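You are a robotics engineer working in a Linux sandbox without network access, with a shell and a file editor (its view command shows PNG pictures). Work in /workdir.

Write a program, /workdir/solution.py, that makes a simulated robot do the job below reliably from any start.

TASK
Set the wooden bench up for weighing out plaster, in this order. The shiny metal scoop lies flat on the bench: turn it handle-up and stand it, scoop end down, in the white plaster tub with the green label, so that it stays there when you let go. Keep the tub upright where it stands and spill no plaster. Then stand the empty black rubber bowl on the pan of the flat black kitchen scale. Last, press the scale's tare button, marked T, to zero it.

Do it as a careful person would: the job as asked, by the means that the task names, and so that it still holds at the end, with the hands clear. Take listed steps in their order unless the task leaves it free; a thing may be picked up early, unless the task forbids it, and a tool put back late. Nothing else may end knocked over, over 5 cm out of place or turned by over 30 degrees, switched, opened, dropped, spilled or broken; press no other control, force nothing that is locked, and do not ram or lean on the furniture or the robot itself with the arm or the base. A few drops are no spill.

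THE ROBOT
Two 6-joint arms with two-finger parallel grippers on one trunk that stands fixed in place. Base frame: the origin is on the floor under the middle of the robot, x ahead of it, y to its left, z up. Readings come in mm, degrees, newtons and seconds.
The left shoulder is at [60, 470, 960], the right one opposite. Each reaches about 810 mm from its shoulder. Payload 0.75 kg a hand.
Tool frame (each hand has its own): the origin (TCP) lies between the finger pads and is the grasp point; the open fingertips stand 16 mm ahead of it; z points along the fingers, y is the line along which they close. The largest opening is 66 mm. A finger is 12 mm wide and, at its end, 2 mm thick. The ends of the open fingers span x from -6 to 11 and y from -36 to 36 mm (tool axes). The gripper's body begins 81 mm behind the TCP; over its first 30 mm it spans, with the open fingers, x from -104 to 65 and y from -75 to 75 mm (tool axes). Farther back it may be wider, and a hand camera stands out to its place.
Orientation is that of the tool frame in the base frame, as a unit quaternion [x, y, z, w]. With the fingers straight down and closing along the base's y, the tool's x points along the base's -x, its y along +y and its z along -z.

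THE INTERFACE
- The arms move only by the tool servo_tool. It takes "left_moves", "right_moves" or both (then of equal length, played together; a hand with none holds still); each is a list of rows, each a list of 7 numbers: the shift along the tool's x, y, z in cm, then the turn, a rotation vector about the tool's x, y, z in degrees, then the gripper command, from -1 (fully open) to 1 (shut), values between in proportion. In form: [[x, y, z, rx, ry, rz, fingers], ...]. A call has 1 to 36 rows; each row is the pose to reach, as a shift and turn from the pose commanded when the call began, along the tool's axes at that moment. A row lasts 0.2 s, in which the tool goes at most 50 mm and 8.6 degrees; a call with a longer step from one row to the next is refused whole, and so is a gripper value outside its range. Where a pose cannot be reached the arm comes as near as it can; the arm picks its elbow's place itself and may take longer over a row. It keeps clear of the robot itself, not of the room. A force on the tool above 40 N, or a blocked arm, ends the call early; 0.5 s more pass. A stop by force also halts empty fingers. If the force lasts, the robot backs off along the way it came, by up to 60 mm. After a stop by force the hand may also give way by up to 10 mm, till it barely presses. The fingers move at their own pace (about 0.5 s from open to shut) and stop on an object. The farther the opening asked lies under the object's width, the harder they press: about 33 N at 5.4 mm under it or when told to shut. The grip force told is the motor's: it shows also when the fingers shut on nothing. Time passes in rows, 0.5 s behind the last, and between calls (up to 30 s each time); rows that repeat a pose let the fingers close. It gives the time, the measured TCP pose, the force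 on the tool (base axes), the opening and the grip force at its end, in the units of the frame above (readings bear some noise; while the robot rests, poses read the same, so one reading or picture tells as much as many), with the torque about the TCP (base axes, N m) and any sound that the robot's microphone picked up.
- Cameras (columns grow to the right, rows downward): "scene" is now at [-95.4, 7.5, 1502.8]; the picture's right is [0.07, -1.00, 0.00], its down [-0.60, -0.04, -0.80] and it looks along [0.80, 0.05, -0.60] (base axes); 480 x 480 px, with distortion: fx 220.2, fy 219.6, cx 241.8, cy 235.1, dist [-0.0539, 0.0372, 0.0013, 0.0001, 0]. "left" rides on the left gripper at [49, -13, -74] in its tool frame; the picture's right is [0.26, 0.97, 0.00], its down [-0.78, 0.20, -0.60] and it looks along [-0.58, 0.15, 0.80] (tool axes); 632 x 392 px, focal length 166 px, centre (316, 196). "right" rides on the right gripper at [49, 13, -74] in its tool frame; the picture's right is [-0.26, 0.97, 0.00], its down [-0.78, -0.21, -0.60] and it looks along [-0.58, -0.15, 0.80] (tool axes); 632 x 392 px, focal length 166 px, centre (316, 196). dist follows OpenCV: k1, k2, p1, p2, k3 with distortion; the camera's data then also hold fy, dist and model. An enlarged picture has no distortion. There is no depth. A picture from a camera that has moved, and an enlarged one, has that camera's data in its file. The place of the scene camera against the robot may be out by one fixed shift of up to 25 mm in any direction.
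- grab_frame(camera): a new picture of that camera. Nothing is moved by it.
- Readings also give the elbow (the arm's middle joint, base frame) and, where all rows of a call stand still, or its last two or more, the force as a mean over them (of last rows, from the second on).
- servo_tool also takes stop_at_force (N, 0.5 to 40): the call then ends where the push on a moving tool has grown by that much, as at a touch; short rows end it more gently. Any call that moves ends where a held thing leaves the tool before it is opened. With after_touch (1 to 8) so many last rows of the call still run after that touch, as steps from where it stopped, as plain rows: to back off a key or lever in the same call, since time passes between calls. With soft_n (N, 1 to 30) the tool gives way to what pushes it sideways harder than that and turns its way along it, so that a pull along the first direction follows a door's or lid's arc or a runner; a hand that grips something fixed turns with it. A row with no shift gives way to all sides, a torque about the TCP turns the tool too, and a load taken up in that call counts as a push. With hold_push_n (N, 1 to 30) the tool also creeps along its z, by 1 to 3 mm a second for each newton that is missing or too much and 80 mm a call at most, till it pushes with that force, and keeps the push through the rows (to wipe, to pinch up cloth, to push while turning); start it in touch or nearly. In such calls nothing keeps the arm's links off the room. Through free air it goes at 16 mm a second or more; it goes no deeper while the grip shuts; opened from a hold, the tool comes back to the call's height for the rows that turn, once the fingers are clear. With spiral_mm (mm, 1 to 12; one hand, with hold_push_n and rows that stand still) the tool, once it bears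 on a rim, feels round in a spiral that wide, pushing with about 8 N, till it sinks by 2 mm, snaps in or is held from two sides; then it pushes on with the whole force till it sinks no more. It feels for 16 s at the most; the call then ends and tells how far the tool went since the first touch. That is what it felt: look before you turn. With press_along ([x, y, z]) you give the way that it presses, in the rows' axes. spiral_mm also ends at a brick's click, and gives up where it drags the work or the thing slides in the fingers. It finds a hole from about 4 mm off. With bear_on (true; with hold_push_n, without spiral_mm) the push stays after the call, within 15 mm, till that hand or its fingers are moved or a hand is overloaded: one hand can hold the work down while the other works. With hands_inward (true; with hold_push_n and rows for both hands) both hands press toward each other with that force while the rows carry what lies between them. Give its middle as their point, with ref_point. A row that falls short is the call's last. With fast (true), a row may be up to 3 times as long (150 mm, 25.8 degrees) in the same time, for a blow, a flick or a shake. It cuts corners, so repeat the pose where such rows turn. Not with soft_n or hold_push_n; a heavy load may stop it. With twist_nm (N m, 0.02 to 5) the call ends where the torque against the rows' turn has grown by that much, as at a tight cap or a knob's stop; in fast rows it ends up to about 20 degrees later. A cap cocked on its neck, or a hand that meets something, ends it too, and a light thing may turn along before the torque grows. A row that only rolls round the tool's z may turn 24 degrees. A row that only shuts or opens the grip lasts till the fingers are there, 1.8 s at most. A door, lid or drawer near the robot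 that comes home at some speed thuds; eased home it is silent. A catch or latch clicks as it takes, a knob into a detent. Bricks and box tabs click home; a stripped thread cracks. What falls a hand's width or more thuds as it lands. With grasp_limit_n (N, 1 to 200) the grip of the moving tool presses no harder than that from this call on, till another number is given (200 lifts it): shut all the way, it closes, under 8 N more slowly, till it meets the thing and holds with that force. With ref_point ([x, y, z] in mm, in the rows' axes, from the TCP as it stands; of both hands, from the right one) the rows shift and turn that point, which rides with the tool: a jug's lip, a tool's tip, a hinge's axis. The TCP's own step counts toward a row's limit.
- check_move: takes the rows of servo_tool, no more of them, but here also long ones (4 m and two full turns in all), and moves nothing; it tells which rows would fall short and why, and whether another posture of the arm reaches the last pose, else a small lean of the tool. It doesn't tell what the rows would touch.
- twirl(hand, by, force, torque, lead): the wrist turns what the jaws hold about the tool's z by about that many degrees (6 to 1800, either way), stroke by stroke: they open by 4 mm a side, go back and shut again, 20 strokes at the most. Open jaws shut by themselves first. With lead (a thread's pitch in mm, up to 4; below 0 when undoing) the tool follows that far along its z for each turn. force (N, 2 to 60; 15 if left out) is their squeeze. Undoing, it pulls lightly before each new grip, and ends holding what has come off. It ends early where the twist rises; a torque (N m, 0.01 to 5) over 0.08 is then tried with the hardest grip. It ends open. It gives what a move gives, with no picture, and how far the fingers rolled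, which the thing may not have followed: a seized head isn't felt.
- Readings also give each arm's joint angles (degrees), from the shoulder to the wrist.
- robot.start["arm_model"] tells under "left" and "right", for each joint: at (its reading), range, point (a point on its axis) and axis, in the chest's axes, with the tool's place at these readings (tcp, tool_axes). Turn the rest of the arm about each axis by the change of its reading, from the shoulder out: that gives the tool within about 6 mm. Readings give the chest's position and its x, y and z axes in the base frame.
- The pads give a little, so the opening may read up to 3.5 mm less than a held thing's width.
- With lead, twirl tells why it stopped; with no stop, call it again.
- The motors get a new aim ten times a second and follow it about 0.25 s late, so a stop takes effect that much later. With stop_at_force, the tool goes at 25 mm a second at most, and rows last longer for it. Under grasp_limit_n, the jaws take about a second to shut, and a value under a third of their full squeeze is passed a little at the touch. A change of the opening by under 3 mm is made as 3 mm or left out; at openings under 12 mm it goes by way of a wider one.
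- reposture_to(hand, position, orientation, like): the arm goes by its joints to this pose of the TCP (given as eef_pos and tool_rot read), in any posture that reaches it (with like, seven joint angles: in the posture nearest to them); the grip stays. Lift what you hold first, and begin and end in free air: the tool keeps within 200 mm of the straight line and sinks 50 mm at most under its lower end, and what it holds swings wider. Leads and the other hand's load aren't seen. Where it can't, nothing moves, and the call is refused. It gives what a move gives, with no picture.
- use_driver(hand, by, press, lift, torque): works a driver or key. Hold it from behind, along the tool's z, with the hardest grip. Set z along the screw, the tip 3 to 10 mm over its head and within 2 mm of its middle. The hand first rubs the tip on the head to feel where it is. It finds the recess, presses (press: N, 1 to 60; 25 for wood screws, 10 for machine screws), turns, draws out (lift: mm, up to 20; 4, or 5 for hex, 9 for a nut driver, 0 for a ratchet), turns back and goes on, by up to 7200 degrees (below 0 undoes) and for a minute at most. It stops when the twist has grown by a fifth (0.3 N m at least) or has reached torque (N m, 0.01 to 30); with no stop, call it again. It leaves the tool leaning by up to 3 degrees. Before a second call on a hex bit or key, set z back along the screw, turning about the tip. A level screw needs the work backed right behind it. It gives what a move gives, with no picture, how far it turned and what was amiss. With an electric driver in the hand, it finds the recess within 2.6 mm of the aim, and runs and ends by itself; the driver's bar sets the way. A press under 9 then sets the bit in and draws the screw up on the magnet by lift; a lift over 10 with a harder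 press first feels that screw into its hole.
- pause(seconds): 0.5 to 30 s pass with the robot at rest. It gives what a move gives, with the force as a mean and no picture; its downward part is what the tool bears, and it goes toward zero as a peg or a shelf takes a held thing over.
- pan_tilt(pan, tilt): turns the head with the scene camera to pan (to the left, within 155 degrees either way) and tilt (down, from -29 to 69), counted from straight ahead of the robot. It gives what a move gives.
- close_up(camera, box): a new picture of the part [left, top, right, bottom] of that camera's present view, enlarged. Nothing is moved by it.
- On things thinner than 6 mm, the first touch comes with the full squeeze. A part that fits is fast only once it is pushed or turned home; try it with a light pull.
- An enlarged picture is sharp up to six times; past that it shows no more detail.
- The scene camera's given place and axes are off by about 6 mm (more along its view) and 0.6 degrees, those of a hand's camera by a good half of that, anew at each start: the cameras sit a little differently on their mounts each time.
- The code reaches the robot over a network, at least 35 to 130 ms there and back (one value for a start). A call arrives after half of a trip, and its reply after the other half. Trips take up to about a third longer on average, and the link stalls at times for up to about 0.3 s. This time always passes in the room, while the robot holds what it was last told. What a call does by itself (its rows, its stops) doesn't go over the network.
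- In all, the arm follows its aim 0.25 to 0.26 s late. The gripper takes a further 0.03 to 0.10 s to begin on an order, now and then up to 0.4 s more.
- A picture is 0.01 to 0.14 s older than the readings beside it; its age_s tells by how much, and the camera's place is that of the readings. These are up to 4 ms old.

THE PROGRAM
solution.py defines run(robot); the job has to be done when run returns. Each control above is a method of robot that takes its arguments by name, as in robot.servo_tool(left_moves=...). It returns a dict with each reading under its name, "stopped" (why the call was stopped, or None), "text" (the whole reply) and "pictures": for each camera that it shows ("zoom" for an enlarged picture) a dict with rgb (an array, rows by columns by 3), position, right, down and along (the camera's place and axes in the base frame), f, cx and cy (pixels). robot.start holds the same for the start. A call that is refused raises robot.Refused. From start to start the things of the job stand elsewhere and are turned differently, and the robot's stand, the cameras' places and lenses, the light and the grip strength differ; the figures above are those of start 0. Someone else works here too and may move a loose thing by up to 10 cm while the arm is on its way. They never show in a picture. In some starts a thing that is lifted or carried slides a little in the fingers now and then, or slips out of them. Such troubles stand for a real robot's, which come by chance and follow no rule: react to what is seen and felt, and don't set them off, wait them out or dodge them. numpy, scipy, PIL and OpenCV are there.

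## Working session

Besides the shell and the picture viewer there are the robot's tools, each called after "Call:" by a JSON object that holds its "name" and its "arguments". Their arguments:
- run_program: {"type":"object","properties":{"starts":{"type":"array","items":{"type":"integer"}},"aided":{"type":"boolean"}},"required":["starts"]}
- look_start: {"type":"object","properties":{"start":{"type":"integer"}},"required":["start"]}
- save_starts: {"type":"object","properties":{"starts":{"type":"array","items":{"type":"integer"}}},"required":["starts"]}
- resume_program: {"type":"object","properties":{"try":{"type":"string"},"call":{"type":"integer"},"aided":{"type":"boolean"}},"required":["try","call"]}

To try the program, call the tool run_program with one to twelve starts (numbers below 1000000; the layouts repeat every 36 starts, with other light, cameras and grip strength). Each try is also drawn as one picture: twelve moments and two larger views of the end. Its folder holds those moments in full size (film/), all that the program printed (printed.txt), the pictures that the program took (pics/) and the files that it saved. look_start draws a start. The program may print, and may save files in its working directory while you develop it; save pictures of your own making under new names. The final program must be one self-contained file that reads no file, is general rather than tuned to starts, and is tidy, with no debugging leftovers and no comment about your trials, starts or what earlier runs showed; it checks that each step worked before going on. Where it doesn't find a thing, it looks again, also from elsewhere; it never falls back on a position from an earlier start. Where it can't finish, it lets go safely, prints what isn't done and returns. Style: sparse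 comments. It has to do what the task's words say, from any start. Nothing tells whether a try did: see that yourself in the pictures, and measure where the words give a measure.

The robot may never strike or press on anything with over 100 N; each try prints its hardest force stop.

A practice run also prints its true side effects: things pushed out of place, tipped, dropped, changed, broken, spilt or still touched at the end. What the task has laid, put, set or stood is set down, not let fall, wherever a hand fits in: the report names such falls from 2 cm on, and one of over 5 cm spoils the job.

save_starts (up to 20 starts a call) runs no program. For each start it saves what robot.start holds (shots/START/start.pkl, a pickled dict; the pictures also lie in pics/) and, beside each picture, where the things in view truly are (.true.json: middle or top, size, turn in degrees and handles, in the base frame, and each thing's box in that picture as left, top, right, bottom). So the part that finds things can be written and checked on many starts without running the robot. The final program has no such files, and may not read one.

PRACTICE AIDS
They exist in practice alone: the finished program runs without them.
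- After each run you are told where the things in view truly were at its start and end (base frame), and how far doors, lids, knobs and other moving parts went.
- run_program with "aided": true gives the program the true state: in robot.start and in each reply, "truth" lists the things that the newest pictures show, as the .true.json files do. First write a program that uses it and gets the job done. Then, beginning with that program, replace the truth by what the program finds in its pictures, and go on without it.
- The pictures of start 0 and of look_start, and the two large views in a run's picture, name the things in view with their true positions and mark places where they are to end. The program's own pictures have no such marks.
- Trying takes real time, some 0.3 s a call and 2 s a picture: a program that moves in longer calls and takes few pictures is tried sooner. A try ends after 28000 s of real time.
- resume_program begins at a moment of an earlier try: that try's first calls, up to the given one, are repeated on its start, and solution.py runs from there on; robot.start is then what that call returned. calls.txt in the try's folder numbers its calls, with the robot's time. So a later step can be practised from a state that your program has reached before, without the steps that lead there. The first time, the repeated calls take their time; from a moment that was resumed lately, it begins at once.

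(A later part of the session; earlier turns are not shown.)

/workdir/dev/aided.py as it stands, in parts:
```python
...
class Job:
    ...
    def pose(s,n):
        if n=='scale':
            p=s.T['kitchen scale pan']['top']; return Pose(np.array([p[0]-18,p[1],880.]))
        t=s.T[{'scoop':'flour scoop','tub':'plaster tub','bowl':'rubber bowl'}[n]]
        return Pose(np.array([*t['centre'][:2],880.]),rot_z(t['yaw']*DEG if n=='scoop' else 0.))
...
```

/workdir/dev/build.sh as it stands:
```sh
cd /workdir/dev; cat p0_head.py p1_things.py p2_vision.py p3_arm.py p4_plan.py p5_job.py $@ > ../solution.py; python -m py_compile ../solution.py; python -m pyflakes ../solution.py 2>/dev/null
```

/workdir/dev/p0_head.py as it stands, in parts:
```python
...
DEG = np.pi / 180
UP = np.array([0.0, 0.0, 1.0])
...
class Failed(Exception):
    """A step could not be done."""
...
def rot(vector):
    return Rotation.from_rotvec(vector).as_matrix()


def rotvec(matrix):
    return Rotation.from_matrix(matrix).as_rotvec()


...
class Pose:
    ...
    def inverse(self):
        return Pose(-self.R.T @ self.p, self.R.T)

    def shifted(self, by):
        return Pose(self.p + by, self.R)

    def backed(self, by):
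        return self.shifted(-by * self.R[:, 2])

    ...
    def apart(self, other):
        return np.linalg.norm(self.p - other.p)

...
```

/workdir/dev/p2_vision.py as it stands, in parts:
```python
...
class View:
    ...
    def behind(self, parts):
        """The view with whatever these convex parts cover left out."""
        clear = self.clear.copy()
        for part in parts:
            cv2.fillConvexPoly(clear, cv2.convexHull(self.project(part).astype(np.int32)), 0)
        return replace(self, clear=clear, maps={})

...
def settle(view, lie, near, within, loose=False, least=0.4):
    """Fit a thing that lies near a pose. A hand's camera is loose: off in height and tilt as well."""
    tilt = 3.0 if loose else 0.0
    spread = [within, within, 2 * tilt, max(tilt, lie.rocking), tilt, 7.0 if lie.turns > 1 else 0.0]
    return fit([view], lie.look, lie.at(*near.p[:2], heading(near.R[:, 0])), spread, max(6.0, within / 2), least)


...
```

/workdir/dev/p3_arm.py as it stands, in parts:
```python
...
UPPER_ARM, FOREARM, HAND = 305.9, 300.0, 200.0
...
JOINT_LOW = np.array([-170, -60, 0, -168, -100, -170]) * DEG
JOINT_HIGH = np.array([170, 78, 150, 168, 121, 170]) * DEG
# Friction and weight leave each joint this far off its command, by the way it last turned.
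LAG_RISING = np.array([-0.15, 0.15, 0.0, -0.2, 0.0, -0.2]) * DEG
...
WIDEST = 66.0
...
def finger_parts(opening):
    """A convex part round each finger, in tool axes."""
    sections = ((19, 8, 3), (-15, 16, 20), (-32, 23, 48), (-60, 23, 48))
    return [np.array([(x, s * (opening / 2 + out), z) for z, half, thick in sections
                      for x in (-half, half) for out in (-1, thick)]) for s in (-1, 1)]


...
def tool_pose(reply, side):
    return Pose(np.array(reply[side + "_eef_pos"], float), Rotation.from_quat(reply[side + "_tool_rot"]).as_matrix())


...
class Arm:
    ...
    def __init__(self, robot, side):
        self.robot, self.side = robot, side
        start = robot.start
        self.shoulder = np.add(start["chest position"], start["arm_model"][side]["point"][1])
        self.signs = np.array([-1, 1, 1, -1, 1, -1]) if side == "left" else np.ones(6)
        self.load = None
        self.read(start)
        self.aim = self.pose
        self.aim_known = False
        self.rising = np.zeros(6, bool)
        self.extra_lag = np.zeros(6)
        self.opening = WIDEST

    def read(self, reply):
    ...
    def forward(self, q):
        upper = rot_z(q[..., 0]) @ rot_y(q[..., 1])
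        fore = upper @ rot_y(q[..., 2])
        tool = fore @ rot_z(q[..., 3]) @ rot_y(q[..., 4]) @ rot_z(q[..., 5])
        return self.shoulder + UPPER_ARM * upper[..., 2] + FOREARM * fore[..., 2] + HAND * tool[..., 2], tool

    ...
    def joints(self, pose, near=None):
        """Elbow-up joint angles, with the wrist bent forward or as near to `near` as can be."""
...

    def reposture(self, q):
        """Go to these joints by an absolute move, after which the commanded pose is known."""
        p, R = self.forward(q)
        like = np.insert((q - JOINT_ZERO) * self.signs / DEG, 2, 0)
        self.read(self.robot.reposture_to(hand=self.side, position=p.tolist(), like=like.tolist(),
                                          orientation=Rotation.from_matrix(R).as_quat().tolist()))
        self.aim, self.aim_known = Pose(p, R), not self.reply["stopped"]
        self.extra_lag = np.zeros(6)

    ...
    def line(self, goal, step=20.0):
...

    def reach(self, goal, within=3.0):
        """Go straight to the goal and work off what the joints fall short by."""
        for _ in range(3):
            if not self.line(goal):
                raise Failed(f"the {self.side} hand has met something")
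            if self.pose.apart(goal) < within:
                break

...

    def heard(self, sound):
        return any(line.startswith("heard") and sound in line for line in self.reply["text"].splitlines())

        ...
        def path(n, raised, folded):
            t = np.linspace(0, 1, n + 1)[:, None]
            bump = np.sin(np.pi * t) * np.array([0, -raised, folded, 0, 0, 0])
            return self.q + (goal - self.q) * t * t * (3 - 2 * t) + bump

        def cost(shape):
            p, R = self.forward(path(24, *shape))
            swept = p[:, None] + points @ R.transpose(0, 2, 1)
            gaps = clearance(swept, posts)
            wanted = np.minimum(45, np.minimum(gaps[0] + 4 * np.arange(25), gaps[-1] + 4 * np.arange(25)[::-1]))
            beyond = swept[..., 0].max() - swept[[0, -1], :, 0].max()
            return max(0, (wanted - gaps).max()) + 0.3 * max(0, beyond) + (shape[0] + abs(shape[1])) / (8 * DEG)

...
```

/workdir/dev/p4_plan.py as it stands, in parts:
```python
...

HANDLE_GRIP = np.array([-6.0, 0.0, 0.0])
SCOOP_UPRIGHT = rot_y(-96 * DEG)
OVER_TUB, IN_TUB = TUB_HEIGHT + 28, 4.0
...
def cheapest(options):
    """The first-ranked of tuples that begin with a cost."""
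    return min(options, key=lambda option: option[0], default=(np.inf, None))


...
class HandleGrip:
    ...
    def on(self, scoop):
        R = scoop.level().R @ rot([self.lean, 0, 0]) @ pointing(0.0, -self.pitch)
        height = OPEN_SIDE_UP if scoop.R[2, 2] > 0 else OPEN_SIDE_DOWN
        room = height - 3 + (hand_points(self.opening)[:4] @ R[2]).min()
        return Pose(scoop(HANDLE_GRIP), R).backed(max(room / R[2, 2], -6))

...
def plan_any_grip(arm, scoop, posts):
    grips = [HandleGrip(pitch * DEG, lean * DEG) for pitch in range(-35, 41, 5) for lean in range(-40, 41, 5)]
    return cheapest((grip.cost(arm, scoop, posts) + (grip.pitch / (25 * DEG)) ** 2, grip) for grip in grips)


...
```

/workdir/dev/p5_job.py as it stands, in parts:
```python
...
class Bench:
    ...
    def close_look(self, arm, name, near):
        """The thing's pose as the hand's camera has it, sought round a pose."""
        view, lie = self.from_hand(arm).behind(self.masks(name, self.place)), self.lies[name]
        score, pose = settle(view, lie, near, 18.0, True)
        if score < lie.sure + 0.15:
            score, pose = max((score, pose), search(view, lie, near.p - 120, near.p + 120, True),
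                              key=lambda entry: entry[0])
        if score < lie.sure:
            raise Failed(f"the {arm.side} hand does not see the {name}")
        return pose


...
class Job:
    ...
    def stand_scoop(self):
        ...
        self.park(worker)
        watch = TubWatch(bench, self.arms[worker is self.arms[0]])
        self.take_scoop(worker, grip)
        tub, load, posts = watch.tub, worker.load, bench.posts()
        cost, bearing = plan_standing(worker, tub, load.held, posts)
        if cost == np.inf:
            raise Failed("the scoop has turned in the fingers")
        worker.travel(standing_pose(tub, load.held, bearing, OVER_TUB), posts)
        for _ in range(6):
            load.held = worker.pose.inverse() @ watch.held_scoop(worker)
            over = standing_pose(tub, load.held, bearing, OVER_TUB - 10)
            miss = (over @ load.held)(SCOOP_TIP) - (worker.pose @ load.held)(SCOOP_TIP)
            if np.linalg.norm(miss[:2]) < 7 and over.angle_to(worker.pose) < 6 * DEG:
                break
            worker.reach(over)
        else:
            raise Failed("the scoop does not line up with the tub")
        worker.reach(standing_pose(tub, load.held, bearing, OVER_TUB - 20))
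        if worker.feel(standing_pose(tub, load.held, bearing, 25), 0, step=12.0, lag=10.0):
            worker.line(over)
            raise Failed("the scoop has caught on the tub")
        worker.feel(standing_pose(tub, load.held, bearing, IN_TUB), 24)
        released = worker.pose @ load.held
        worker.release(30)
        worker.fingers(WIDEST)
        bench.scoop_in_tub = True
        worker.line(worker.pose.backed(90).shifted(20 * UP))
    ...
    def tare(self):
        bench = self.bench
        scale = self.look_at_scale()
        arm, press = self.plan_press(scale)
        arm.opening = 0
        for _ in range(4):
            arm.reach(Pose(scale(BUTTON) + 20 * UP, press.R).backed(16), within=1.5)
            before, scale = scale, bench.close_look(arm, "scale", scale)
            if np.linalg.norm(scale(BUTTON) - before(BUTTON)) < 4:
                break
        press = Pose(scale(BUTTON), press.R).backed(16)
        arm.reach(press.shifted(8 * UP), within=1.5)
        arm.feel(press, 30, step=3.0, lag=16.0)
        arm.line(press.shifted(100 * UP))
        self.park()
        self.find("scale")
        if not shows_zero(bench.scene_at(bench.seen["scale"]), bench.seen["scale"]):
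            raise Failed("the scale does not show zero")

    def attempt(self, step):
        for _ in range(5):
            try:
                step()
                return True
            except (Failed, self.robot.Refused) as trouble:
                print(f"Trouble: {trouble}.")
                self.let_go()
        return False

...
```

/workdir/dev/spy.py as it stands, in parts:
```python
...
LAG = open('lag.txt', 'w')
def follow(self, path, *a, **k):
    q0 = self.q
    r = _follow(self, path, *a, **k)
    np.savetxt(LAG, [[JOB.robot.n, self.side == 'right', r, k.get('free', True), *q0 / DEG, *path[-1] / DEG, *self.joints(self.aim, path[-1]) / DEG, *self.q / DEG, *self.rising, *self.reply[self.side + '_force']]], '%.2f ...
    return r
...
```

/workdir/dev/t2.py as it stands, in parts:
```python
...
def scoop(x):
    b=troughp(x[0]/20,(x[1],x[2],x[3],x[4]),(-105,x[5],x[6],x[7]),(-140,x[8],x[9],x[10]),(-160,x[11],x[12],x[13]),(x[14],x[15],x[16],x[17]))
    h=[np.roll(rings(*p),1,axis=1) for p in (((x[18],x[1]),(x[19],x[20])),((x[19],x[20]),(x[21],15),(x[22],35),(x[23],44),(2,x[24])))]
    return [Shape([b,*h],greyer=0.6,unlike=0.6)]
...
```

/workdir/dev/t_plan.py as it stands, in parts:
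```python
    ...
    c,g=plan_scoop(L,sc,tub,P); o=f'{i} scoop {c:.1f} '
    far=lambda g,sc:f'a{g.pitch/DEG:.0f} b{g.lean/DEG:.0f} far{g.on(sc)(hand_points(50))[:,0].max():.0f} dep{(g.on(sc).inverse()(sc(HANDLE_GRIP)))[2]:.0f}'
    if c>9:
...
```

```bash
cd /workdir/dev && export OMP_NUM_THREADS=1 OPENBLAS_NUM_THREADS=1 && cat > an2.py <<'E'
exec(open('/workdir/dev/lib.py').read())
import matplotlib; matplotlib.use('Agg'); import matplotlib.pyplot as plt
E
python an2.py 2>&1 | tail -1; cat > an2.py <<'E'
exec(open('/workdir/dev/lib.py').read())
np.set_printoptions(precision=2,suppress=True)
for f in sys.argv[1:]:
    D=np.loadtxt(f'/workdir/runs/{f}/lag.txt'); print(f)
    for d in D:
        if d[1]: continue
        q0,tg,cm,q,ri,F=d[4:10],d[10:16],d[16:22],d[22:28],d[28:34],d[34:]
        reach=305.9*np.sin(q[1]*DEG)+300*np.sin((q[1]+q[2])*DEG)
        print(int(d[0]),'F' if d[3] else 'c',f'r{reach:.0f} e{q[2]:.0f}',' | '.join(f"{'+' if ri[j] else '-'} want{tg[j]-q0[j]:6.2f} miss{q[j]-tg[j]:5.2f} lag{q[j]-cm[j]:5.2f}" for j in (1,2,4)),F.round())
E
python an2.py 011_start21 | head -48;  python an2.py 011_start14 | head -24
```

```text
ModuleNotFoundError: No module named 'matplotlib'
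011_start21
17 F r489 e54 + want 42.74 miss 0.46 lag 0.61 | - want-24.71 miss-0.79 lag 0.16 | - want-19.65 miss 0.05 lag 0.50 [-13.   5.  -3.]
20 F r483 e62 + want -0.25 miss-0.05 lag 0.55 | + want  7.85 miss 0.05 lag-0.31 | - want -6.81 miss-0.09 lag 0.39 [ 5. -1.  7.]
23 F r482 e68 + want  2.46 miss-0.06 lag 0.40 | + want  6.01 miss 0.09 lag-0.08 | - want -8.42 miss-0.28 lag 0.14 [ 4. -0.  6.]
25 F r484 e62 - want -2.69 miss 0.69 lag 2.88 | - want -5.50 miss-0.40 lag 0.50 | + want  8.10 miss 0.10 lag-0.04 [ -2.  -0. -11.]
28 F r464 e62 - want -5.60 miss 0.20 lag 2.66 | - want -0.80 miss 0.30 lag 0.84 | + want  6.39 miss-0.19 lag-0.21 [ -1.   0. -10.]
31 F r485 e64 + want  6.71 miss-0.31 lag 0.18 | + want  1.59 miss 0.91 lag 0.82 | - want -7.23 miss-0.57 lag-0.23 [-1. -1.  3.]
32 F r489 e64 + want  1.06 miss 0.44 lag 0.61 | + want  0.78 miss-0.58 lag 0.16 | - want -1.78 miss 0.28 lag 0.16 [ 0. -0.  4.]
33 c r487 e66 - want -0.11 miss 0.11 lag 2.56 | + want  1.20 miss-0.20 lag-0.05 | - want -1.19 miss-0.11 lag 0.08 [14. -1. -3.]
34 c r487 e66 + want  0.25 miss 0.05 lag 0.66 | + want  0.80 miss-0.10 lag 0.05 | - want -0.80 miss-0.10 lag 0.08 [-2. -0.  2.]
35 c r488 e66 + want  0.32 miss 0.18 lag 0.78 | + want  0.67 miss-0.67 lag-0.52 | - want -0.80 miss 0.30 lag 0.49 [3. 0. 5.]
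36 c r487 e67 + want  0.21 miss 0.09 lag 0.70 | + want  1.21 miss-0.21 lag-0.07 | - want -1.20 miss-0.20 lag-0.01 [ 8. -0.  6.]
37 c r486 e68 + want  0.31 miss-0.31 lag 0.29 | + want  0.73 miss-0.13 lag 0.02 | - want -0.68 miss-0.22 lag-0.04 [ 5. -0.  7.]
38 c r486 e68 + want  0.73 miss-0.63 lag-0.05 | + want  0.62 miss-0.52 lag-0.37 | - want -0.66 miss 0.26 lag 0.44 [ 0.  2. 13.]
40 F r488 e57 - want -3.93 miss 0.43 lag 2.75 | - want -9.95 miss-0.55 lag 0.46 | + want 13.69 miss-0.09 lag-0.17 [-3. -1. -9.]
41 F r250 e80 - want-44.30 miss-0.80 lag 1.21 | + want 22.15 miss 0.05 lag-0.01 | + want 22.14 miss-0.24 lag-0.26 [10.  7.  8.]
45 F r493 e53 + want 45.86 miss 0.14 lag 0.28 | - want-26.67 miss 0.17 lag 1.12 | - want-18.68 miss-0.32 lag 0.09 [-19.   6.  -5.]
48 F r492 e59 + want  0.41 miss 0.29 lag 0.56 | + want  6.54 miss-0.54 lag-0.45 | - want -6.34 miss 0.14 lag 0.40 [ 4. -1.  7.]
51 F r490 e66 + want  1.94 miss-0.04 lag 0.45 | + want  6.59 miss 0.11 lag-0.12 | - want -8.46 miss-0.24 lag 0.19 [ 4. -0.  6.]
53 F r492 e60 - want -2.53 miss 0.53 lag 2.76 | - want -5.66 miss-0.24 lag 0.65 | + want  8.17 miss 0.03 lag-0.09 [ -3.   1. -10.]
56 F r471 e60 - want -5.65 miss 0.05 lag 2.48 | - want -0.61 miss 0.51 lag 1.18 | + want  6.05 miss-0.35 lag-0.40 [ -1.   1. -10.]
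59 F r488 e63 + want  5.80 miss-0.20 lag 0.22 | + want  2.30 miss 0.80 lag 0.56 | - want -8.29 miss-0.61 lag-0.33 [ 5. -0.  6.]
60 F r490 e64 + want  0.91 miss 0.09 lag 0.30 | + want  0.95 miss-0.05 lag 0.46 | - want -1.84 miss 0.04 lag-0.16 [ 4. -2.  5.]
61 c r491 e64 + want  0.22 miss 0.18 lag 0.48 | + want  0.67 miss-0.37 lag 0.06 | - want -0.97 miss 0.27 lag 0.17 [4. 0. 6.]
62 c r492 e64 + want  0.15 miss 0.45 lag 0.74 | + want  0.99 miss-0.79 lag-0.37 | - want -1.22 miss 0.52 lag 0.44 [ 4. -2.  6.]
63 c r491 e65 - want -0.09 miss 0.09 lag 2.24 | + want  1.38 miss-0.28 lag 0.12 | - want -1.47 miss-0.03 lag-0.11 [19. -4.  0.]
64 c r491 e66 + want  0.28 miss-0.08 lag 0.22 | + want  0.85 miss-0.55 lag-0.13 | - want -0.90 miss 0.20 lag 0.09 [-5.  1.  6.]
65 c r490 e66 + want  0.47 miss-0.47 lag-0.18 | + want  1.09 miss-0.89 lag-0.47 | - want -1.12 miss 0.22 lag 0.13 [12. -1. 15.]
67 F r491 e55 - want -3.60 miss 0.50 lag 2.60 | - want-10.62 miss-0.48 lag 0.63 | + want 14.26 miss 0.24 lag 0.09 [-2.  0. -9.]
68 F r250 e80 - want-44.90 miss-0.70 lag 1.30 | + want 24.75 miss 0.05 lag 0.02 | + want 21.04 miss-0.14 lag-0.13 [8. 7. 8.]
72 F r495 e52 + want 45.86 miss 0.64 lag 0.79 | - want-26.82 miss-0.68 lag 0.28 | - want-18.77 miss-0.03 lag 0.40 [-20.   7.  -6.]
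75 F r491 e59 + want -0.31 miss 0.01 lag 0.77 | + want  7.75 miss-0.25 lag-0.56 | - want -6.77 miss-0.03 lag 0.39 [ 3. -1.  7.]
78 F r488 e66 + want  2.19 miss-0.39 lag 0.27 | + want  6.30 miss 0.40 lag 0.10 | - want -8.27 miss-0.43 lag-0.01 [ 4. -0.  7.]
80 F r489 e61 - want -2.51 miss 0.51 lag 2.60 | - want -5.74 miss 0.14 lag 1.15 | + want  8.27 miss-0.27 lag-0.47 [ -2.  -0. -10.]
83 F r470 e60 - want -5.54 miss 0.24 lag 2.59 | - want -0.72 miss-0.18 lag 0.95 | + want  6.29 miss-0.09 lag-0.34 [ -2.   2. -11.]
86 F r500 e58 + want  7.82 miss 0.38 lag 0.80 | - want -0.84 miss-0.56 lag 0.39 | - want -4.73 miss 0.13 lag 0.37 [-19.   2.  -4.]
87 F r497 e61 + want  0.27 miss-0.17 lag 0.62 | + want  2.38 miss 0.02 lag-0.42 | - want -2.58 miss-0.02 lag 0.36 [5. 0. 5.]
88 c r498 e61 + want  0.39 miss-0.09 lag 0.68 | + want  0.50 miss 0.00 lag-0.40 | - want -0.71 miss 0.21 lag 0.58 [ 4. -0.  5.]
89 c r497 e62 + want  0.40 miss-0.20 lag 0.57 | + want  0.66 miss 0.54 lag 0.15 | - want -1.17 miss-0.43 lag-0.06 [ 7. -0.  5.]
90 c r497 e63 + want  0.53 miss-0.23 lag 0.54 | + want  0.08 miss 0.22 lag-0.20 | - want -0.51 miss 0.11 lag 0.47 [ 6. -0.  5.]
91 c r497 e63 + want  0.57 miss-0.17 lag 0.59 | + want  0.37 miss 0.13 lag-0.28 | - want -1.04 miss 0.04 lag 0.41 [ 5. -1.  5.]
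92 c r496 e64 + want  0.54 miss-0.44 lag 0.33 | + want  0.44 miss 0.46 lag 0.06 | - want -0.96 miss-0.44 lag-0.07 [ 9. -1. 11.]
93 c r496 e64 + want  0.82 miss-0.92 lag-0.17 | + want  0.08 miss 0.12 lag-0.29 | - want -0.47 miss 0.17 lag 0.53 [-3.  2. 13.]
95 F r497 e53 - want -3.25 miss 0.35 lag 2.82 | - want-11.11 miss-0.29 lag 0.53 | + want 14.20 miss 0.00 lag-0.02 [-1. -0. -9.]
96 F r250 e80 - want-46.30 miss-0.80 lag 1.20 | + want 26.55 miss 0.15 lag 0.12 | + want 18.44 miss-0.24 lag-0.25 [10.  8.  9.]
100 F r488 e55 + want 44.49 miss 0.41 lag 0.55 | - want-24.53 miss-0.27 lag 0.69 | - want-19.34 miss-0.26 lag 0.15 [-18.   6.  -4.]
103 F r486 e62 + want  0.32 miss 0.18 lag 0.71 | + want  6.93 miss-0.23 lag-0.36 | - want -6.77 miss 0.07 lag 0.37 [ 2. -1.  6.]
106 F r483 e68 + want  2.21 miss-0.21 lag 0.39 | + want  6.22 miss 0.08 lag-0.11 | - want -8.48 miss-0.12 lag 0.29 [3. 0. 6.]
011_start14
15 F r511 e45 + want 48.54 miss 0.16 lag 0.31 | - want-34.48 miss-0.42 lag 0.53 | - want-16.84 miss-0.56 lag-0.11 [-15.   4.  -3.]
18 F r486 e62 - want -5.82 miss 0.42 lag 2.51 | + want 16.74 miss 0.06 lag-0.02 | - want -9.77 miss-0.03 lag 0.21 [21. -7.  2.]
19 F r485 e61 - want -0.42 miss 0.12 lag 2.61 | - want -0.06 miss-0.44 lag 0.50 | - want  0.03 miss 0.07 lag 0.28 [ 1.  0. -9.]
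22 F r530 e44 + want 10.87 miss-0.07 lag 0.28 | - want-17.35 miss 0.05 lag 0.92 | + want  7.62 miss-0.02 lag-0.14 [-21.  10.  -4.]
25 F r527 e52 + want  0.97 miss-0.17 lag 0.10 | + want  7.88 miss 0.62 lag 0.60 | - want -8.83 miss-0.67 lag-0.27 [ 4. -3.  7.]
27 F r531 e45 - want -1.69 miss 1.29 lag 3.25 | - want -6.62 miss-0.98 lag 0.28 | + want  8.42 miss 0.38 lag 0.07 [ -1.   1. -10.]
30 F r516 e44 - want -5.11 miss 0.61 lag 3.09 | - want -0.77 miss 0.47 lag 0.80 | + want  5.89 miss-0.19 lag-0.15 [  1.   0. -10.]
34 F r528 e48 + want  3.77 miss 0.13 lag 0.28 | + want  3.88 miss 0.52 lag 0.52 | - want -8.50 miss-0.70 lag-0.25 [-1.  2.  3.]
35 F r530 e49 + want  0.40 miss 0.20 lag 0.48 | + want  1.44 miss-0.84 lag-0.39 | - want -1.67 miss 0.67 lag 0.53 [ 7. -5. 11.]
36 c r526 e51 - want -0.06 miss-0.74 lag 1.58 | + want  1.27 miss 0.23 lag-0.12 | - want -1.22 miss-0.38 lag 0.14 [ 21. -10.   6.]
37 c r525 e51 + want  1.00 miss-1.30 lag-0.86 | + want  0.47 miss 0.13 lag-0.25 | - want -0.53 miss-0.67 lag-0.15 [-8.  5. 11.]
39 F r525 e38 + want -1.31 miss 0.41 lag 0.85 | - want-13.41 miss 0.21 lag 1.06 | + want 14.82 miss-0.52 lag-0.50 [-17.  12.  -8.]
41 F r253 e80 + want-53.69 miss-0.41 lag-0.25 | + want 41.39 miss 0.21 lag 0.21 | + want 13.10 miss-0.10 lag-0.24 [ 0. -1.  3.]
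45 F r456 e67 + want 37.60 miss 0.20 lag 0.35 | - want-12.32 miss-0.18 lag 0.83 | - want-45.50 miss-0.70 lag-0.25 [-18.   5.  -5.]
48 F r450 e74 + want  0.22 miss 0.08 lag 0.42 | + want  6.55 miss 0.25 lag 0.19 | - want -5.70 miss-0.20 lag-0.14 [ 2. -0.  6.]
51 F r467 e73 + want  5.97 miss-0.07 lag 0.23 | - want -0.43 miss-0.47 lag 0.66 | - want -5.71 miss 0.41 lag 0.52 [-16.   6.  -0.]
52 F r465 e74 + want  0.07 miss-0.07 lag 0.16 | + want  0.47 miss 0.83 lag 0.56 | - want -0.41 miss-0.79 lag-0.27 [ 4. -2.  5.]
53 F r468 e73 + want  0.07 miss 0.23 lag 0.46 | - want -0.83 miss-0.57 lag 0.89 | + want  0.79 miss 0.41 lag-0.25 [-17.   6.  -1.]
55 F r463 e70 - want -3.94 miss 0.34 lag 2.55 | - want -3.41 miss 0.61 lag 1.52 | + want  7.27 miss-0.47 lag-0.59 [  0.   0. -10.]
58 F r445 e68 - want -5.62 miss 0.02 lag 2.33 | - want -1.12 miss-0.28 lag 1.17 | + want  6.74 miss-0.14 lag-0.44 [10. -3. -5.]
62 F r452 e74 + want  3.42 miss-0.02 lag 0.13 | - want  5.53 miss 0.27 lag 1.22 | - want-13.18 miss-0.32 lag 0.13 [-16.   7.  -1.]
63 F r453 e76 + want  0.91 miss 0.29 lag 0.43 | + want  1.33 miss-0.03 lag 0.21 | - want -2.12 miss-0.08 lag 0.11 [-2.  1.  4.]
64 c r454 e76 + want  0.23 miss 0.27 lag 0.69 | + want  0.82 miss-0.62 lag-0.43 | - want -1.21 miss 0.41 lag 0.56 [ 3. -0.  6.]
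```

```bash
cd /workdir/dev && export OMP_NUM_THREADS=1 OPENBLAS_NUM_THREADS=1 && python - <<'E'
s=open('p3_arm.py').read()
a=s.index('# Friction and weight'); b=s.index('WIDEST')
s=s[:a]+'''# Friction and weight leave each joint this far off its command as it falls or rises (at 500 mm of reach).
LAG = np.array([[0.15, 2.6, 0.8, 0.3, 0.25, 0.17], [-0.15, 0.45, -0.05, -0.2, -0.2, -0.2]]) * DEG
'''+s[b:]
s=s.replace("sections = ((19, 8, 3), (-15, 16, 20), (-32, 23, 48), (-60, 23, 48))","sections = ((18, 7, 2), (-15, 13, 17), (-30, 14, 35), (-45, 19, 36), (-62, 21, 36))")
s=s.replace("        self.extra_lag = np.zeros(6)\n        self.opening","        self.extra_lag = np.zeros((2, 6))\n        self.opening")
s=s.replace("        self.extra_lag = np.zeros(6)\n","")
s=s.replace("self.rising = np.zeros(6, bool)","self.rising = np.zeros(6, int)")
a=s.index('    def follow('); b=s.index('    def reposture(')
s=s[:a]+'''    def commands(self, path):
        """What to ask of the joints so that they pass along the path."""
        furthest = self.q
        for q in path:
            turned = np.where(self.rising, furthest - q, q - furthest) > 0.2 * DEG
            self.rising = self.rising ^ turned
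            furthest = np.where(turned, q, np.where(self.rising, np.maximum(furthest, q), np.minimum(furthest, q)))
            reach = UPPER_ARM * np.sin(q[1]) + FOREARM * np.sin(q[1] + q[2])
            lag = self.rising.choose(LAG + self.extra_lag) * [1, reach / 500, 1, 1, 1, 1]
            yield np.clip(q - lag, JOINT_LOW, JOINT_HIGH)

    def follow(self, path, step=30.0, turn=6.0, free=True):
        """Run along the joint path. False if a force ended the move early."""
        begin, poses = self.q, [self.aim]
        for p, R in zip(*self.forward(np.array(list(self.commands(path))))):
            last = poses[-1]
            spin = rotvec(last.R.T @ R)
            n = int(max(np.linalg.norm(p - last.p) / step, np.linalg.norm(spin) / (turn * DEG))) + 1
            poses += [Pose(last.p + (p - last.p) * k / n, last.R @ rot(spin * k / n)) for k in range(1, n + 1)]
        poses = poses[1:] + poses[-1:]
        if not all(self.send(poses[i:i + 35]) for i in range(0, len(poses), 35)):
            return False
        miss = self.q - path[-1]
        if np.abs(miss).max() > 4 * DEG:
            self.aim_known = False
        elif free:
            learn = (np.abs(self.q - begin) > 0.5 * DEG) * np.array([1, 1, 1, 0, 0, 0])
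            self.extra_lag[self.rising, range(6)] += 0.35 * learn * np.clip(miss, -0.6 * DEG, 0.6 * DEG)
        return True

    def send(self, poses):
        back = self.aim.inverse()
        grip = 1 - 2 * self.opening / WIDEST
        rows = [[*(step.p / 10), *(rotvec(step.R) / DEG), grip] for step in (back @ pose for pose in poses)]
        reply = self.robot.servo_tool(**{self.side + "_moves": np.array(rows).tolist()})
        self.aim = tool_pose(reply, self.side) if reply["stopped"] else poses[-1]
        self.read(reply)
        return not reply["stopped"]

'''+s[b:]
a=s.index('    def reach('); b=s.index('    def heard(')
s=s[:a]+'''    def reach(self, goal, within=4.0):
        """Go straight to the goal and work off what the joints fall short by."""
        for _ in range(3):
            if not (self.line(goal) or self.line(goal)):
                raise Failed(f"the {self.side} hand has met something")
            if self.pose.apart(goal) < within:
                break

    def feel(self, goal, beyond, step=6.0, lag=9.0):
        """Creep down to the goal and on, till something clicks or the soft arm lags behind. Tells if it did."""
        for height in np.arange(self.pose.p[2] - goal.p[2] - step, -beyond - step / 2, -step):
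            target = goal.shifted(height * UP)
            # Friction alone can pass for a force on a stretched arm, so one stop is not yet a touch.
            moved = any(self.follow([self.joints(target, self.q)], step=5.0, free=False) for _ in range(2))
            if not moved or self.pose.p[2] - target.p[2] > lag or self.heard("click"):
                return True
        return False

'''+s[b:]
open('p3_arm.py','w').write(s)

s=open('p4_plan.py').read()
s=s.replace("HANDLE_GRIP = np.array([-6.0, 0.0, 0.0])\n","")
s=s.replace("        return Pose(scoop(HANDLE_GRIP), R).backed(max(room / R[2, 2], -6))",
"""        # The neck holds best; a hand that leans over the scoop end needs more room.
        along = np.interp(self.pitch, [-15 * DEG, 5 * DEG], [-19, -22]) if self.pitch > -17 * DEG else 8
        return Pose(scoop([along, 0, 0]), R).backed(max(room / R[2, 2], -6))""")
s=s.replace("return cheapest((grip.cost(arm, scoop, posts) + (grip.pitch / (25 * DEG)) ** 2, grip) for grip in grips)","return cheapest((grip.cost(arm, scoop, posts) + (grip.pitch / (20 * DEG)) ** 2, grip) for grip in grips)")
open('p4_plan.py','w').write(s)

s=open('p5_job.py').read()
s=s.replace("settle(view, lie, near, 18.0, True)","settle(view, lie, near, 18.0, True, 0.3)")
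s=s.replace("step=12.0, lag=10.0","step=12.0, lag=14.0").replace("within=1.5","within=2.5")
s=s.replace("for _ in range(5):\n            try:","for _ in range(6):\n            try:")
open('p5_job.py','w').write(s)
E
sed -i 's/(g.on(sc).inverse()(sc(HANDLE_GRIP)))\[2\]/(g.on(sc).inverse()(sc([-22,0,0])))[2]/' t_plan.py
(python t_plan.py 0 > /tmp/a.txt 2>&1 & python t_plan.py 1 > /tmp/b.txt 2>&1; wait; cat /tmp/a.txt /tmp/b.txt | sort -n | sed 's/watch.*//' | grep -v "scoop [0-3]\."); sh build.sh spy.py
```

```text
5 scoop inf  ANY 7.5 a-15 b35 far756 dep5 lay [550. 315.] -103 -> 0.1 a20 b0 far631 dep-5 stand 0.1 -62 
11 scoop 5.6 a15 b-15 far700 dep1 stand 1.8 -48 
12 scoop inf  ANY 2.9 a-30 b-10 far731 dep-13 lay [575. 339.] 79 -> 0.3 a20 b0 far659 dep-5 stand 0.3 -58 
15 scoop inf  ANY 5.6 a-35 b-15 far784 dep-13 lay [575. 355.] 71 -> 0.3 a20 b0 far663 dep-5 stand 0.3 -50 
18 scoop 9.6  ANY 0.6 a-5 b10 far672 dep-1 lay [550. 310.] -98 -> 0.1 a20 b0 far629 dep-5 stand 0.1 -59 
19 scoop inf  ANY 2.7 a-15 b-15 far767 dep1 lay [575. 434.] 65 -> 0.2 a20 b0 far665 dep-5 stand 0.1 -48 
27 scoop 5.6 a15 b25 far572 dep3 stand 0.0 -64 
28 scoop 9.3  ANY 0.5 a-10 b-5 far723 dep-3 lay [575. 359.] 68 -> 2.2 a20 b0 far664 dep-5 stand 2.1 -45 
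31 scoop 8.3 a15 b25 far713 dep3 stand 2.4 -40 
32 scoop 11.7  ANY 5.2 a-5 b-30 far753 dep4 lay [575. 429.] 81 -> 0.1 a20 b0 far657 dep-5 stand 0.1 -58 
34 scoop 11.9  ANY 1.1 a-15 b5 far706 dep-2 lay [550. 329.] -81 -> 0.1 a20 b0 far632 dep-5 stand 0.1 -61 
35 scoop 11.5  ANY 2.1 a-5 b-20 far691 dep2 lay [575. 418.] 64 -> 0.2 a20 b0 far666 dep-5 stand 0.1 -59 
```

Call:
{"name": "run_program", "arguments": {"starts": [6,11,15,19,28,31], "aided": true}}

```text
start 6: the program crashed; ended at 12 s after 9 calls; force stops 0; side effects: none; picture: runs/012_start6/film.png
truly, at the start (base frame, mm): flour scoop middle [503.0, 308.0, 901.0], turned -73.0 degrees; plaster tub middle [634.0, 106.0, 930.0], turned 15.0 degrees; rubber bowl middle [593.0, -72.0, 910.0], turned -168.0 degrees; kitchen scale pan top [578.0, -280.0, 898.0], turned -90.0 degrees; kitchen scale middle [560.0, -280.0, 889.0], turned -90.0 degrees
truly, at the end (base frame, mm): flour scoop middle [503.0, 308.0, 901.0], turned -73.0 degrees; plaster tub middle [634.0, 106.0, 930.0], turned 15.0 degrees; rubber bowl middle [593.0, -72.0, 910.0], turned -168.0 degrees; kitchen scale pan top [578.0, -280.0, 898.0], turned -90.0 degrees
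truly, parts that move: kitchen scale tare button slides from 0 (shut) to 2 (open) mm: -0 at the start, -0 to -0 on the way, -0 at the end
calls 9 pics 6 clock 1.6 cpu 7
Traceback (most recent call last):
  File "solution.py", line 1190, in run
    try: JOB.run()
         ~~~~~~~^^
  File "solution.py", line 1131, in run
    while steps and self.attempt(steps[0][1]):
                    ~~~~~~~~~~~~^^^^^^^^^^^^^
  File "solution.py", line 1119, in attempt
    step()
    ~~~~^^
  File "solution.py", line 1029, in stand_scoop
    self.look_at_scale()
    ~~~~~~~~~~~~~~~~~~^^
  File "solution.py", line 1073, in look_at_scale
    arm.travel(press.shifted([15, 0, 105]), bench.posts())
    ~~~~~~~~~~^^^^^^^^^^^^^^^^^^^^^^^^^^^^^^^^^^^^^^^^^^^^
  File "solution.py", line 544, in travel
    if self.follow(self.arch(q, posts, points)) and self.aim_known:
       ~~~~~~~~~~~^^^^^^^^^^^^^^^^^^^^^^^^^^^^^
  File "solution.py", line 1197, in follow
    r = _follow(self, path, *a, **k)
  File "solution.py", line 464, in follow
    for p, R in zip(*self.forward(np.array(list(self.commands(path))))):
                                           ~~~~^^^^^^^^^^^^^^^^^^^^^
  File "solution.py", line 458, in commands
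    lag = self.rising.choose(LAG + self.extra_lag) * [1, reach / 500, 1, 1, 1, 1]
                             ~~~~^~~~~~~~~~~~~~~~
TypeError: unsupported operand type(s) for +: '_io.TextIOWrapper' and 'float'

start 11: the program crashed; ended at 11 s after 9 calls; force stops 0; side effects: none; picture: runs/012_start11/film.png
truly, at the start (base frame, mm): flour scoop middle [586.0, 259.0, 901.0], turned 52.0 degrees; plaster tub middle [675.0, 65.0, 930.0], turned 103.0 degrees; rubber bowl middle [712.0, -102.0, 910.0], turned 26.0 degrees; kitchen scale pan top [628.0, -280.0, 898.0], turned -90.0 degrees; kitchen scale middle [610.0, -280.0, 889.0], turned -90.0 degrees
truly, at the end (base frame, mm): flour scoop middle [586.0, 259.0, 901.0], turned 52.0 degrees; plaster tub middle [675.0, 65.0, 930.0], turned 103.0 degrees; rubber bowl middle [712.0, -102.0, 910.0], turned 26.0 degrees; kitchen scale pan top [628.0, -280.0, 898.0], turned -90.0 degrees
truly, parts that move: kitchen scale tare button slides from 0 (shut) to 2 (open) mm: -0 at the start, -0 to -0 on the way, -0 at the end
calls 9 pics 6 clock 0.9 cpu 7
Traceback (most recent call last):
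  File "solution.py", line 1190, in run
    try: JOB.run()
         ~~~~~~~^^
  File "solution.py", line 1131, in run
    while steps and self.attempt(steps[0][1]):
                    ~~~~~~~~~~~~^^^^^^^^^^^^^
  File "solution.py", line 1119, in attempt
    step()
    ~~~~^^
  File "solution.py", line 1029, in stand_scoop
    self.look_at_scale()
    ~~~~~~~~~~~~~~~~~~^^
  File "solution.py", line 1073, in look_at_scale
    arm.travel(press.shifted([15, 0, 105]), bench.posts())
    ~~~~~~~~~~^^^^^^^^^^^^^^^^^^^^^^^^^^^^^^^^^^^^^^^^^^^^
  File "solution.py", line 544, in travel
    if self.follow(self.arch(q, posts, points)) and self.aim_known:
       ~~~~~~~~~~~^^^^^^^^^^^^^^^^^^^^^^^^^^^^^
  File "solution.py", line 1197, in follow
    r = _follow(self, path, *a, **k)
  File "solution.py", line 464, in follow
    for p, R in zip(*self.forward(np.array(list(self.commands(path))))):
                                           ~~~~^^^^^^^^^^^^^^^^^^^^^
  File "solution.py", line 458, in commands
    lag = self.rising.choose(LAG + self.extra_lag) * [1, reach / 500, 1, 1, 1, 1]
                             ~~~~^~~~~~~~~~~~~~~~
TypeError: unsupported operand type(s) for +: '_io.TextIOWrapper' and 'float'

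start 15: the program crashed; ended at 12 s after 9 calls; force stops 0; side effects: none; picture: runs/012_start15/film.png
truly, at the start (base frame, mm): flour scoop middle [680.0, 342.0, 901.0], turned 11.0 degrees; plaster tub middle [690.0, 181.0, 930.0], turned -9.0 degrees; rubber bowl middle [625.0, 16.0, 910.0], turned 159.0 degrees; kitchen scale pan top [578.0, -180.0, 898.0], turned -90.0 degrees; kitchen scale tare button middle [474.0, -235.0, 899.0], slid to -0.0 (shut 0.0, open 2.0); kitchen scale middle [560.0, -180.0, 889.0], turned -90.0 degrees
truly, at the end (base frame, mm): flour scoop middle [680.0, 342.0, 901.0], turned 11.0 degrees; plaster tub middle [690.0, 181.0, 930.0], turned -9.0 degrees; rubber bowl middle [625.0, 16.0, 910.0], turned 159.0 degrees; kitchen scale pan top [578.0, -180.0, 898.0], turned -90.0 degrees
truly, parts that move: kitchen scale tare button slides from 0 (shut) to 2 (open) mm: -0 at the start, -0 to -0 on the way, -0 at the end
calls 9 pics 6 clock 0.9 cpu 7
Traceback (most recent call last):
  File "solution.py", line 1190, in run
    try: JOB.run()
         ~~~~~~~^^
  File "solution.py", line 1131, in run
    while steps and self.attempt(steps[0][1]):
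                    ~~~~~~~~~~~~^^^^^^^^^^^^^
  File "solution.py", line 1119, in attempt
    step()
    ~~~~^^
  File "solution.py", line 1029, in stand_scoop
    self.look_at_scale()
    ~~~~~~~~~~~~~~~~~~^^
  File "solution.py", line 1073, in look_at_scale
    arm.travel(press.shifted([15, 0, 105]), bench.posts())
    ~~~~~~~~~~^^^^^^^^^^^^^^^^^^^^^^^^^^^^^^^^^^^^^^^^^^^^
  File "solution.py", line 544, in travel
    if self.follow(self.arch(q, posts, points)) and self.aim_known:
       ~~~~~~~~~~~^^^^^^^^^^^^^^^^^^^^^^^^^^^^^
  File "solution.py", line 1197, in follow
    r = _follow(self, path, *a, **k)
  File "solution.py", line 464, in follow
    for p, R in zip(*self.forward(np.array(list(self.commands(path))))):
                                           ~~~~^^^^^^^^^^^^^^^^^^^^^
  File "solution.py", line 458, in commands
    lag = self.rising.choose(LAG + self.extra_lag) * [1, reach / 500, 1, 1, 1, 1]
                             ~~~~^~~~~~~~~~~~~~~~
TypeError: unsupported operand type(s) for +: '_io.TextIOWrapper' and 'float'

start 19: the program crashed; ended at 18 s after 14 calls; force stops 0; side effects: none; picture: runs/012_start19/film.png
truly, at the start (base frame, mm): flour scoop middle [654.0, 406.0, 901.0], turned 25.0 degrees; plaster tub middle [612.0, 238.0, 930.0], turned 84.0 degrees; rubber bowl middle [630.0, 34.0, 910.0], turned -115.0 degrees; kitchen scale pan top [628.0, -180.0, 898.0], turned -90.0 degrees; kitchen scale middle [610.0, -180.0, 889.0], turned -90.0 degrees
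truly, at the end (base frame, mm): flour scoop middle [654.0, 406.0, 901.0], turned 25.0 degrees; plaster tub middle [612.0, 238.0, 930.0], turned 84.0 degrees; rubber bowl middle [630.0, 34.0, 910.0], turned -115.0 degrees; kitchen scale pan top [628.0, -180.0, 898.0], turned -90.0 degrees
truly, parts that move: kitchen scale tare button slides from 0 (shut) to 2 (open) mm: -0 at the start, -0 to -0 on the way, -0 at the end
Trouble: the scale is out of reach.
calls 14 pics 11 clock 0.9 cpu 13
Traceback (most recent call last):
  File "solution.py", line 1190, in run
    try: JOB.run()
         ~~~~~~~^^
  File "solution.py", line 1131, in run
    while steps and self.attempt(steps[0][1]):
                    ~~~~~~~~~~~~^^^^^^^^^^^^^
  File "solution.py", line 1119, in attempt
    step()
    ~~~~^^
  File "solution.py", line 1029, in stand_scoop
    self.look_at_scale()
    ~~~~~~~~~~~~~~~~~~^^
  File "solution.py", line 1073, in look_at_scale
    arm.travel(press.shifted([15, 0, 105]), bench.posts())
    ~~~~~~~~~~^^^^^^^^^^^^^^^^^^^^^^^^^^^^^^^^^^^^^^^^^^^^
  File "solution.py", line 544, in travel
    if self.follow(self.arch(q, posts, points)) and self.aim_known:
       ~~~~~~~~~~~^^^^^^^^^^^^^^^^^^^^^^^^^^^^^
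  File "solution.py", line 1197, in follow
    r = _follow(self, path, *a, **k)
  File "solution.py", line 464, in follow
    for p, R in zip(*self.forward(np.array(list(self.commands(path))))):
                                           ~~~~^^^^^^^^^^^^^^^^^^^^^
  File "solution.py", line 458, in commands
    lag = self.rising.choose(LAG + self.extra_lag) * [1, reach / 500, 1, 1, 1, 1]
                             ~~~~^~~~~~~~~~~~~~~~
TypeError: unsupported operand type(s) for +: '_io.TextIOWrapper' and 'float'

start 28: the program crashed; ended at 11 s after 9 calls; force stops 0; side effects: none; picture: runs/012_start28/film.png
truly, at the start (base frame, mm): flour scoop middle [596.0, 329.0, 901.0], turned 28.0 degrees; plaster tub middle [684.0, 104.0, 930.0], turned 104.0 degrees; rubber bowl middle [496.0, 93.0, 910.0], turned -87.0 degrees; kitchen scale pan top [578.0, -180.0, 898.0], turned -90.0 degrees; kitchen scale tare button middle [474.0, -235.0, 899.0], slid to -0.0 (shut 0.0, open 2.0)
truly, at the end (base frame, mm): flour scoop middle [596.0, 329.0, 901.0], turned 28.0 degrees; plaster tub middle [684.0, 104.0, 930.0], turned 104.0 degrees; rubber bowl middle [496.0, 93.0, 910.0], turned -87.0 degrees; kitchen scale pan top [578.0, -180.0, 898.0], turned -90.0 degrees
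truly, parts that move: kitchen scale tare button slides from 0 (shut) to 2 (open) mm: -0 at the start, -0 to -0 on the way, -0 at the end
calls 9 pics 6 clock 0.9 cpu 7
Traceback (most recent call last):
  File "solution.py", line 1190, in run
    try: JOB.run()
         ~~~~~~~^^
  File "solution.py", line 1131, in run
    while steps and self.attempt(steps[0][1]):
                    ~~~~~~~~~~~~^^^^^^^^^^^^^
  File "solution.py", line 1119, in attempt
    step()
    ~~~~^^
  File "solution.py", line 1029, in stand_scoop
    self.look_at_scale()
    ~~~~~~~~~~~~~~~~~~^^
  File "solution.py", line 1073, in look_at_scale
    arm.travel(press.shifted([15, 0, 105]), bench.posts())
    ~~~~~~~~~~^^^^^^^^^^^^^^^^^^^^^^^^^^^^^^^^^^^^^^^^^^^^
  File "solution.py", line 544, in travel
    if self.follow(self.arch(q, posts, points)) and self.aim_known:
       ~~~~~~~~~~~^^^^^^^^^^^^^^^^^^^^^^^^^^^^^
  File "solution.py", line 1197, in follow
    r = _follow(self, path, *a, **k)
  File "solution.py", line 464, in follow
    for p, R in zip(*self.forward(np.array(list(self.commands(path))))):
                                           ~~~~^^^^^^^^^^^^^^^^^^^^^
  File "solution.py", line 458, in commands
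    lag = self.rising.choose(LAG + self.extra_lag) * [1, reach / 500, 1, 1, 1, 1]
                             ~~~~^~~~~~~~~~~~~~~~
TypeError: unsupported operand type(s) for +: '_io.TextIOWrapper' and 'float'

start 31: the program crashed; ended at 11 s after 9 calls; force stops 0; side effects: none; picture: runs/012_start31/film.png
truly, at the start (base frame, mm): flour scoop middle [654.0, 398.0, 901.0], turned -78.0 degrees; plaster tub middle [731.0, 159.0, 930.0], turned 0.0 degrees; rubber bowl middle [652.0, -46.0, 910.0], turned -9.0 degrees; kitchen scale pan top [628.0, -230.0, 898.0], turned -90.0 degrees
truly, at the end (base frame, mm): flour scoop middle [654.0, 398.0, 901.0], turned -78.0 degrees; plaster tub middle [731.0, 159.0, 930.0], turned 0.0 degrees; rubber bowl middle [652.0, -46.0, 910.0], turned -9.0 degrees; kitchen scale pan top [628.0, -230.0, 898.0], turned -90.0 degrees
truly, parts that move: kitchen scale tare button slides from 0 (shut) to 2 (open) mm: -0 at the start, -0 to -0 on the way, -0 at the end
calls 9 pics 6 clock 0.9 cpu 7
Traceback (most recent call last):
  File "solution.py", line 1190, in run
    try: JOB.run()
         ~~~~~~~^^
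  File "solution.py", line 1131, in run
    while steps and self.attempt(steps[0][1]):
                    ~~~~~~~~~~~~^^^^^^^^^^^^^
  File "solution.py", line 1119, in attempt
    step()
    ~~~~^^
  File "solution.py", line 1029, in stand_scoop
    self.look_at_scale()
    ~~~~~~~~~~~~~~~~~~^^
  File "solution.py", line 1073, in look_at_scale
    arm.travel(press.shifted([15, 0, 105]), bench.posts())
    ~~~~~~~~~~^^^^^^^^^^^^^^^^^^^^^^^^^^^^^^^^^^^^^^^^^^^^
  File "solution.py", line 544, in travel
    if self.follow(self.arch(q, posts, points)) and self.aim_known:
       ~~~~~~~~~~~^^^^^^^^^^^^^^^^^^^^^^^^^^^^^
  File "solution.py", line 1197, in follow
    r = _follow(self, path, *a, **k)
  File "solution.py", line 464, in follow
    for p, R in zip(*self.forward(np.array(list(self.commands(path))))):
                                           ~~~~^^^^^^^^^^^^^^^^^^^^^
  File "solution.py", line 458, in commands
    lag = self.rising.choose(LAG + self.extra_lag) * [1, reach / 500, 1, 1, 1, 1]
                             ~~~~^~~~~~~~~~~~~~~~
TypeError: unsupported operand type(s) for +: '_io.TextIOWrapper' and 'float'
```

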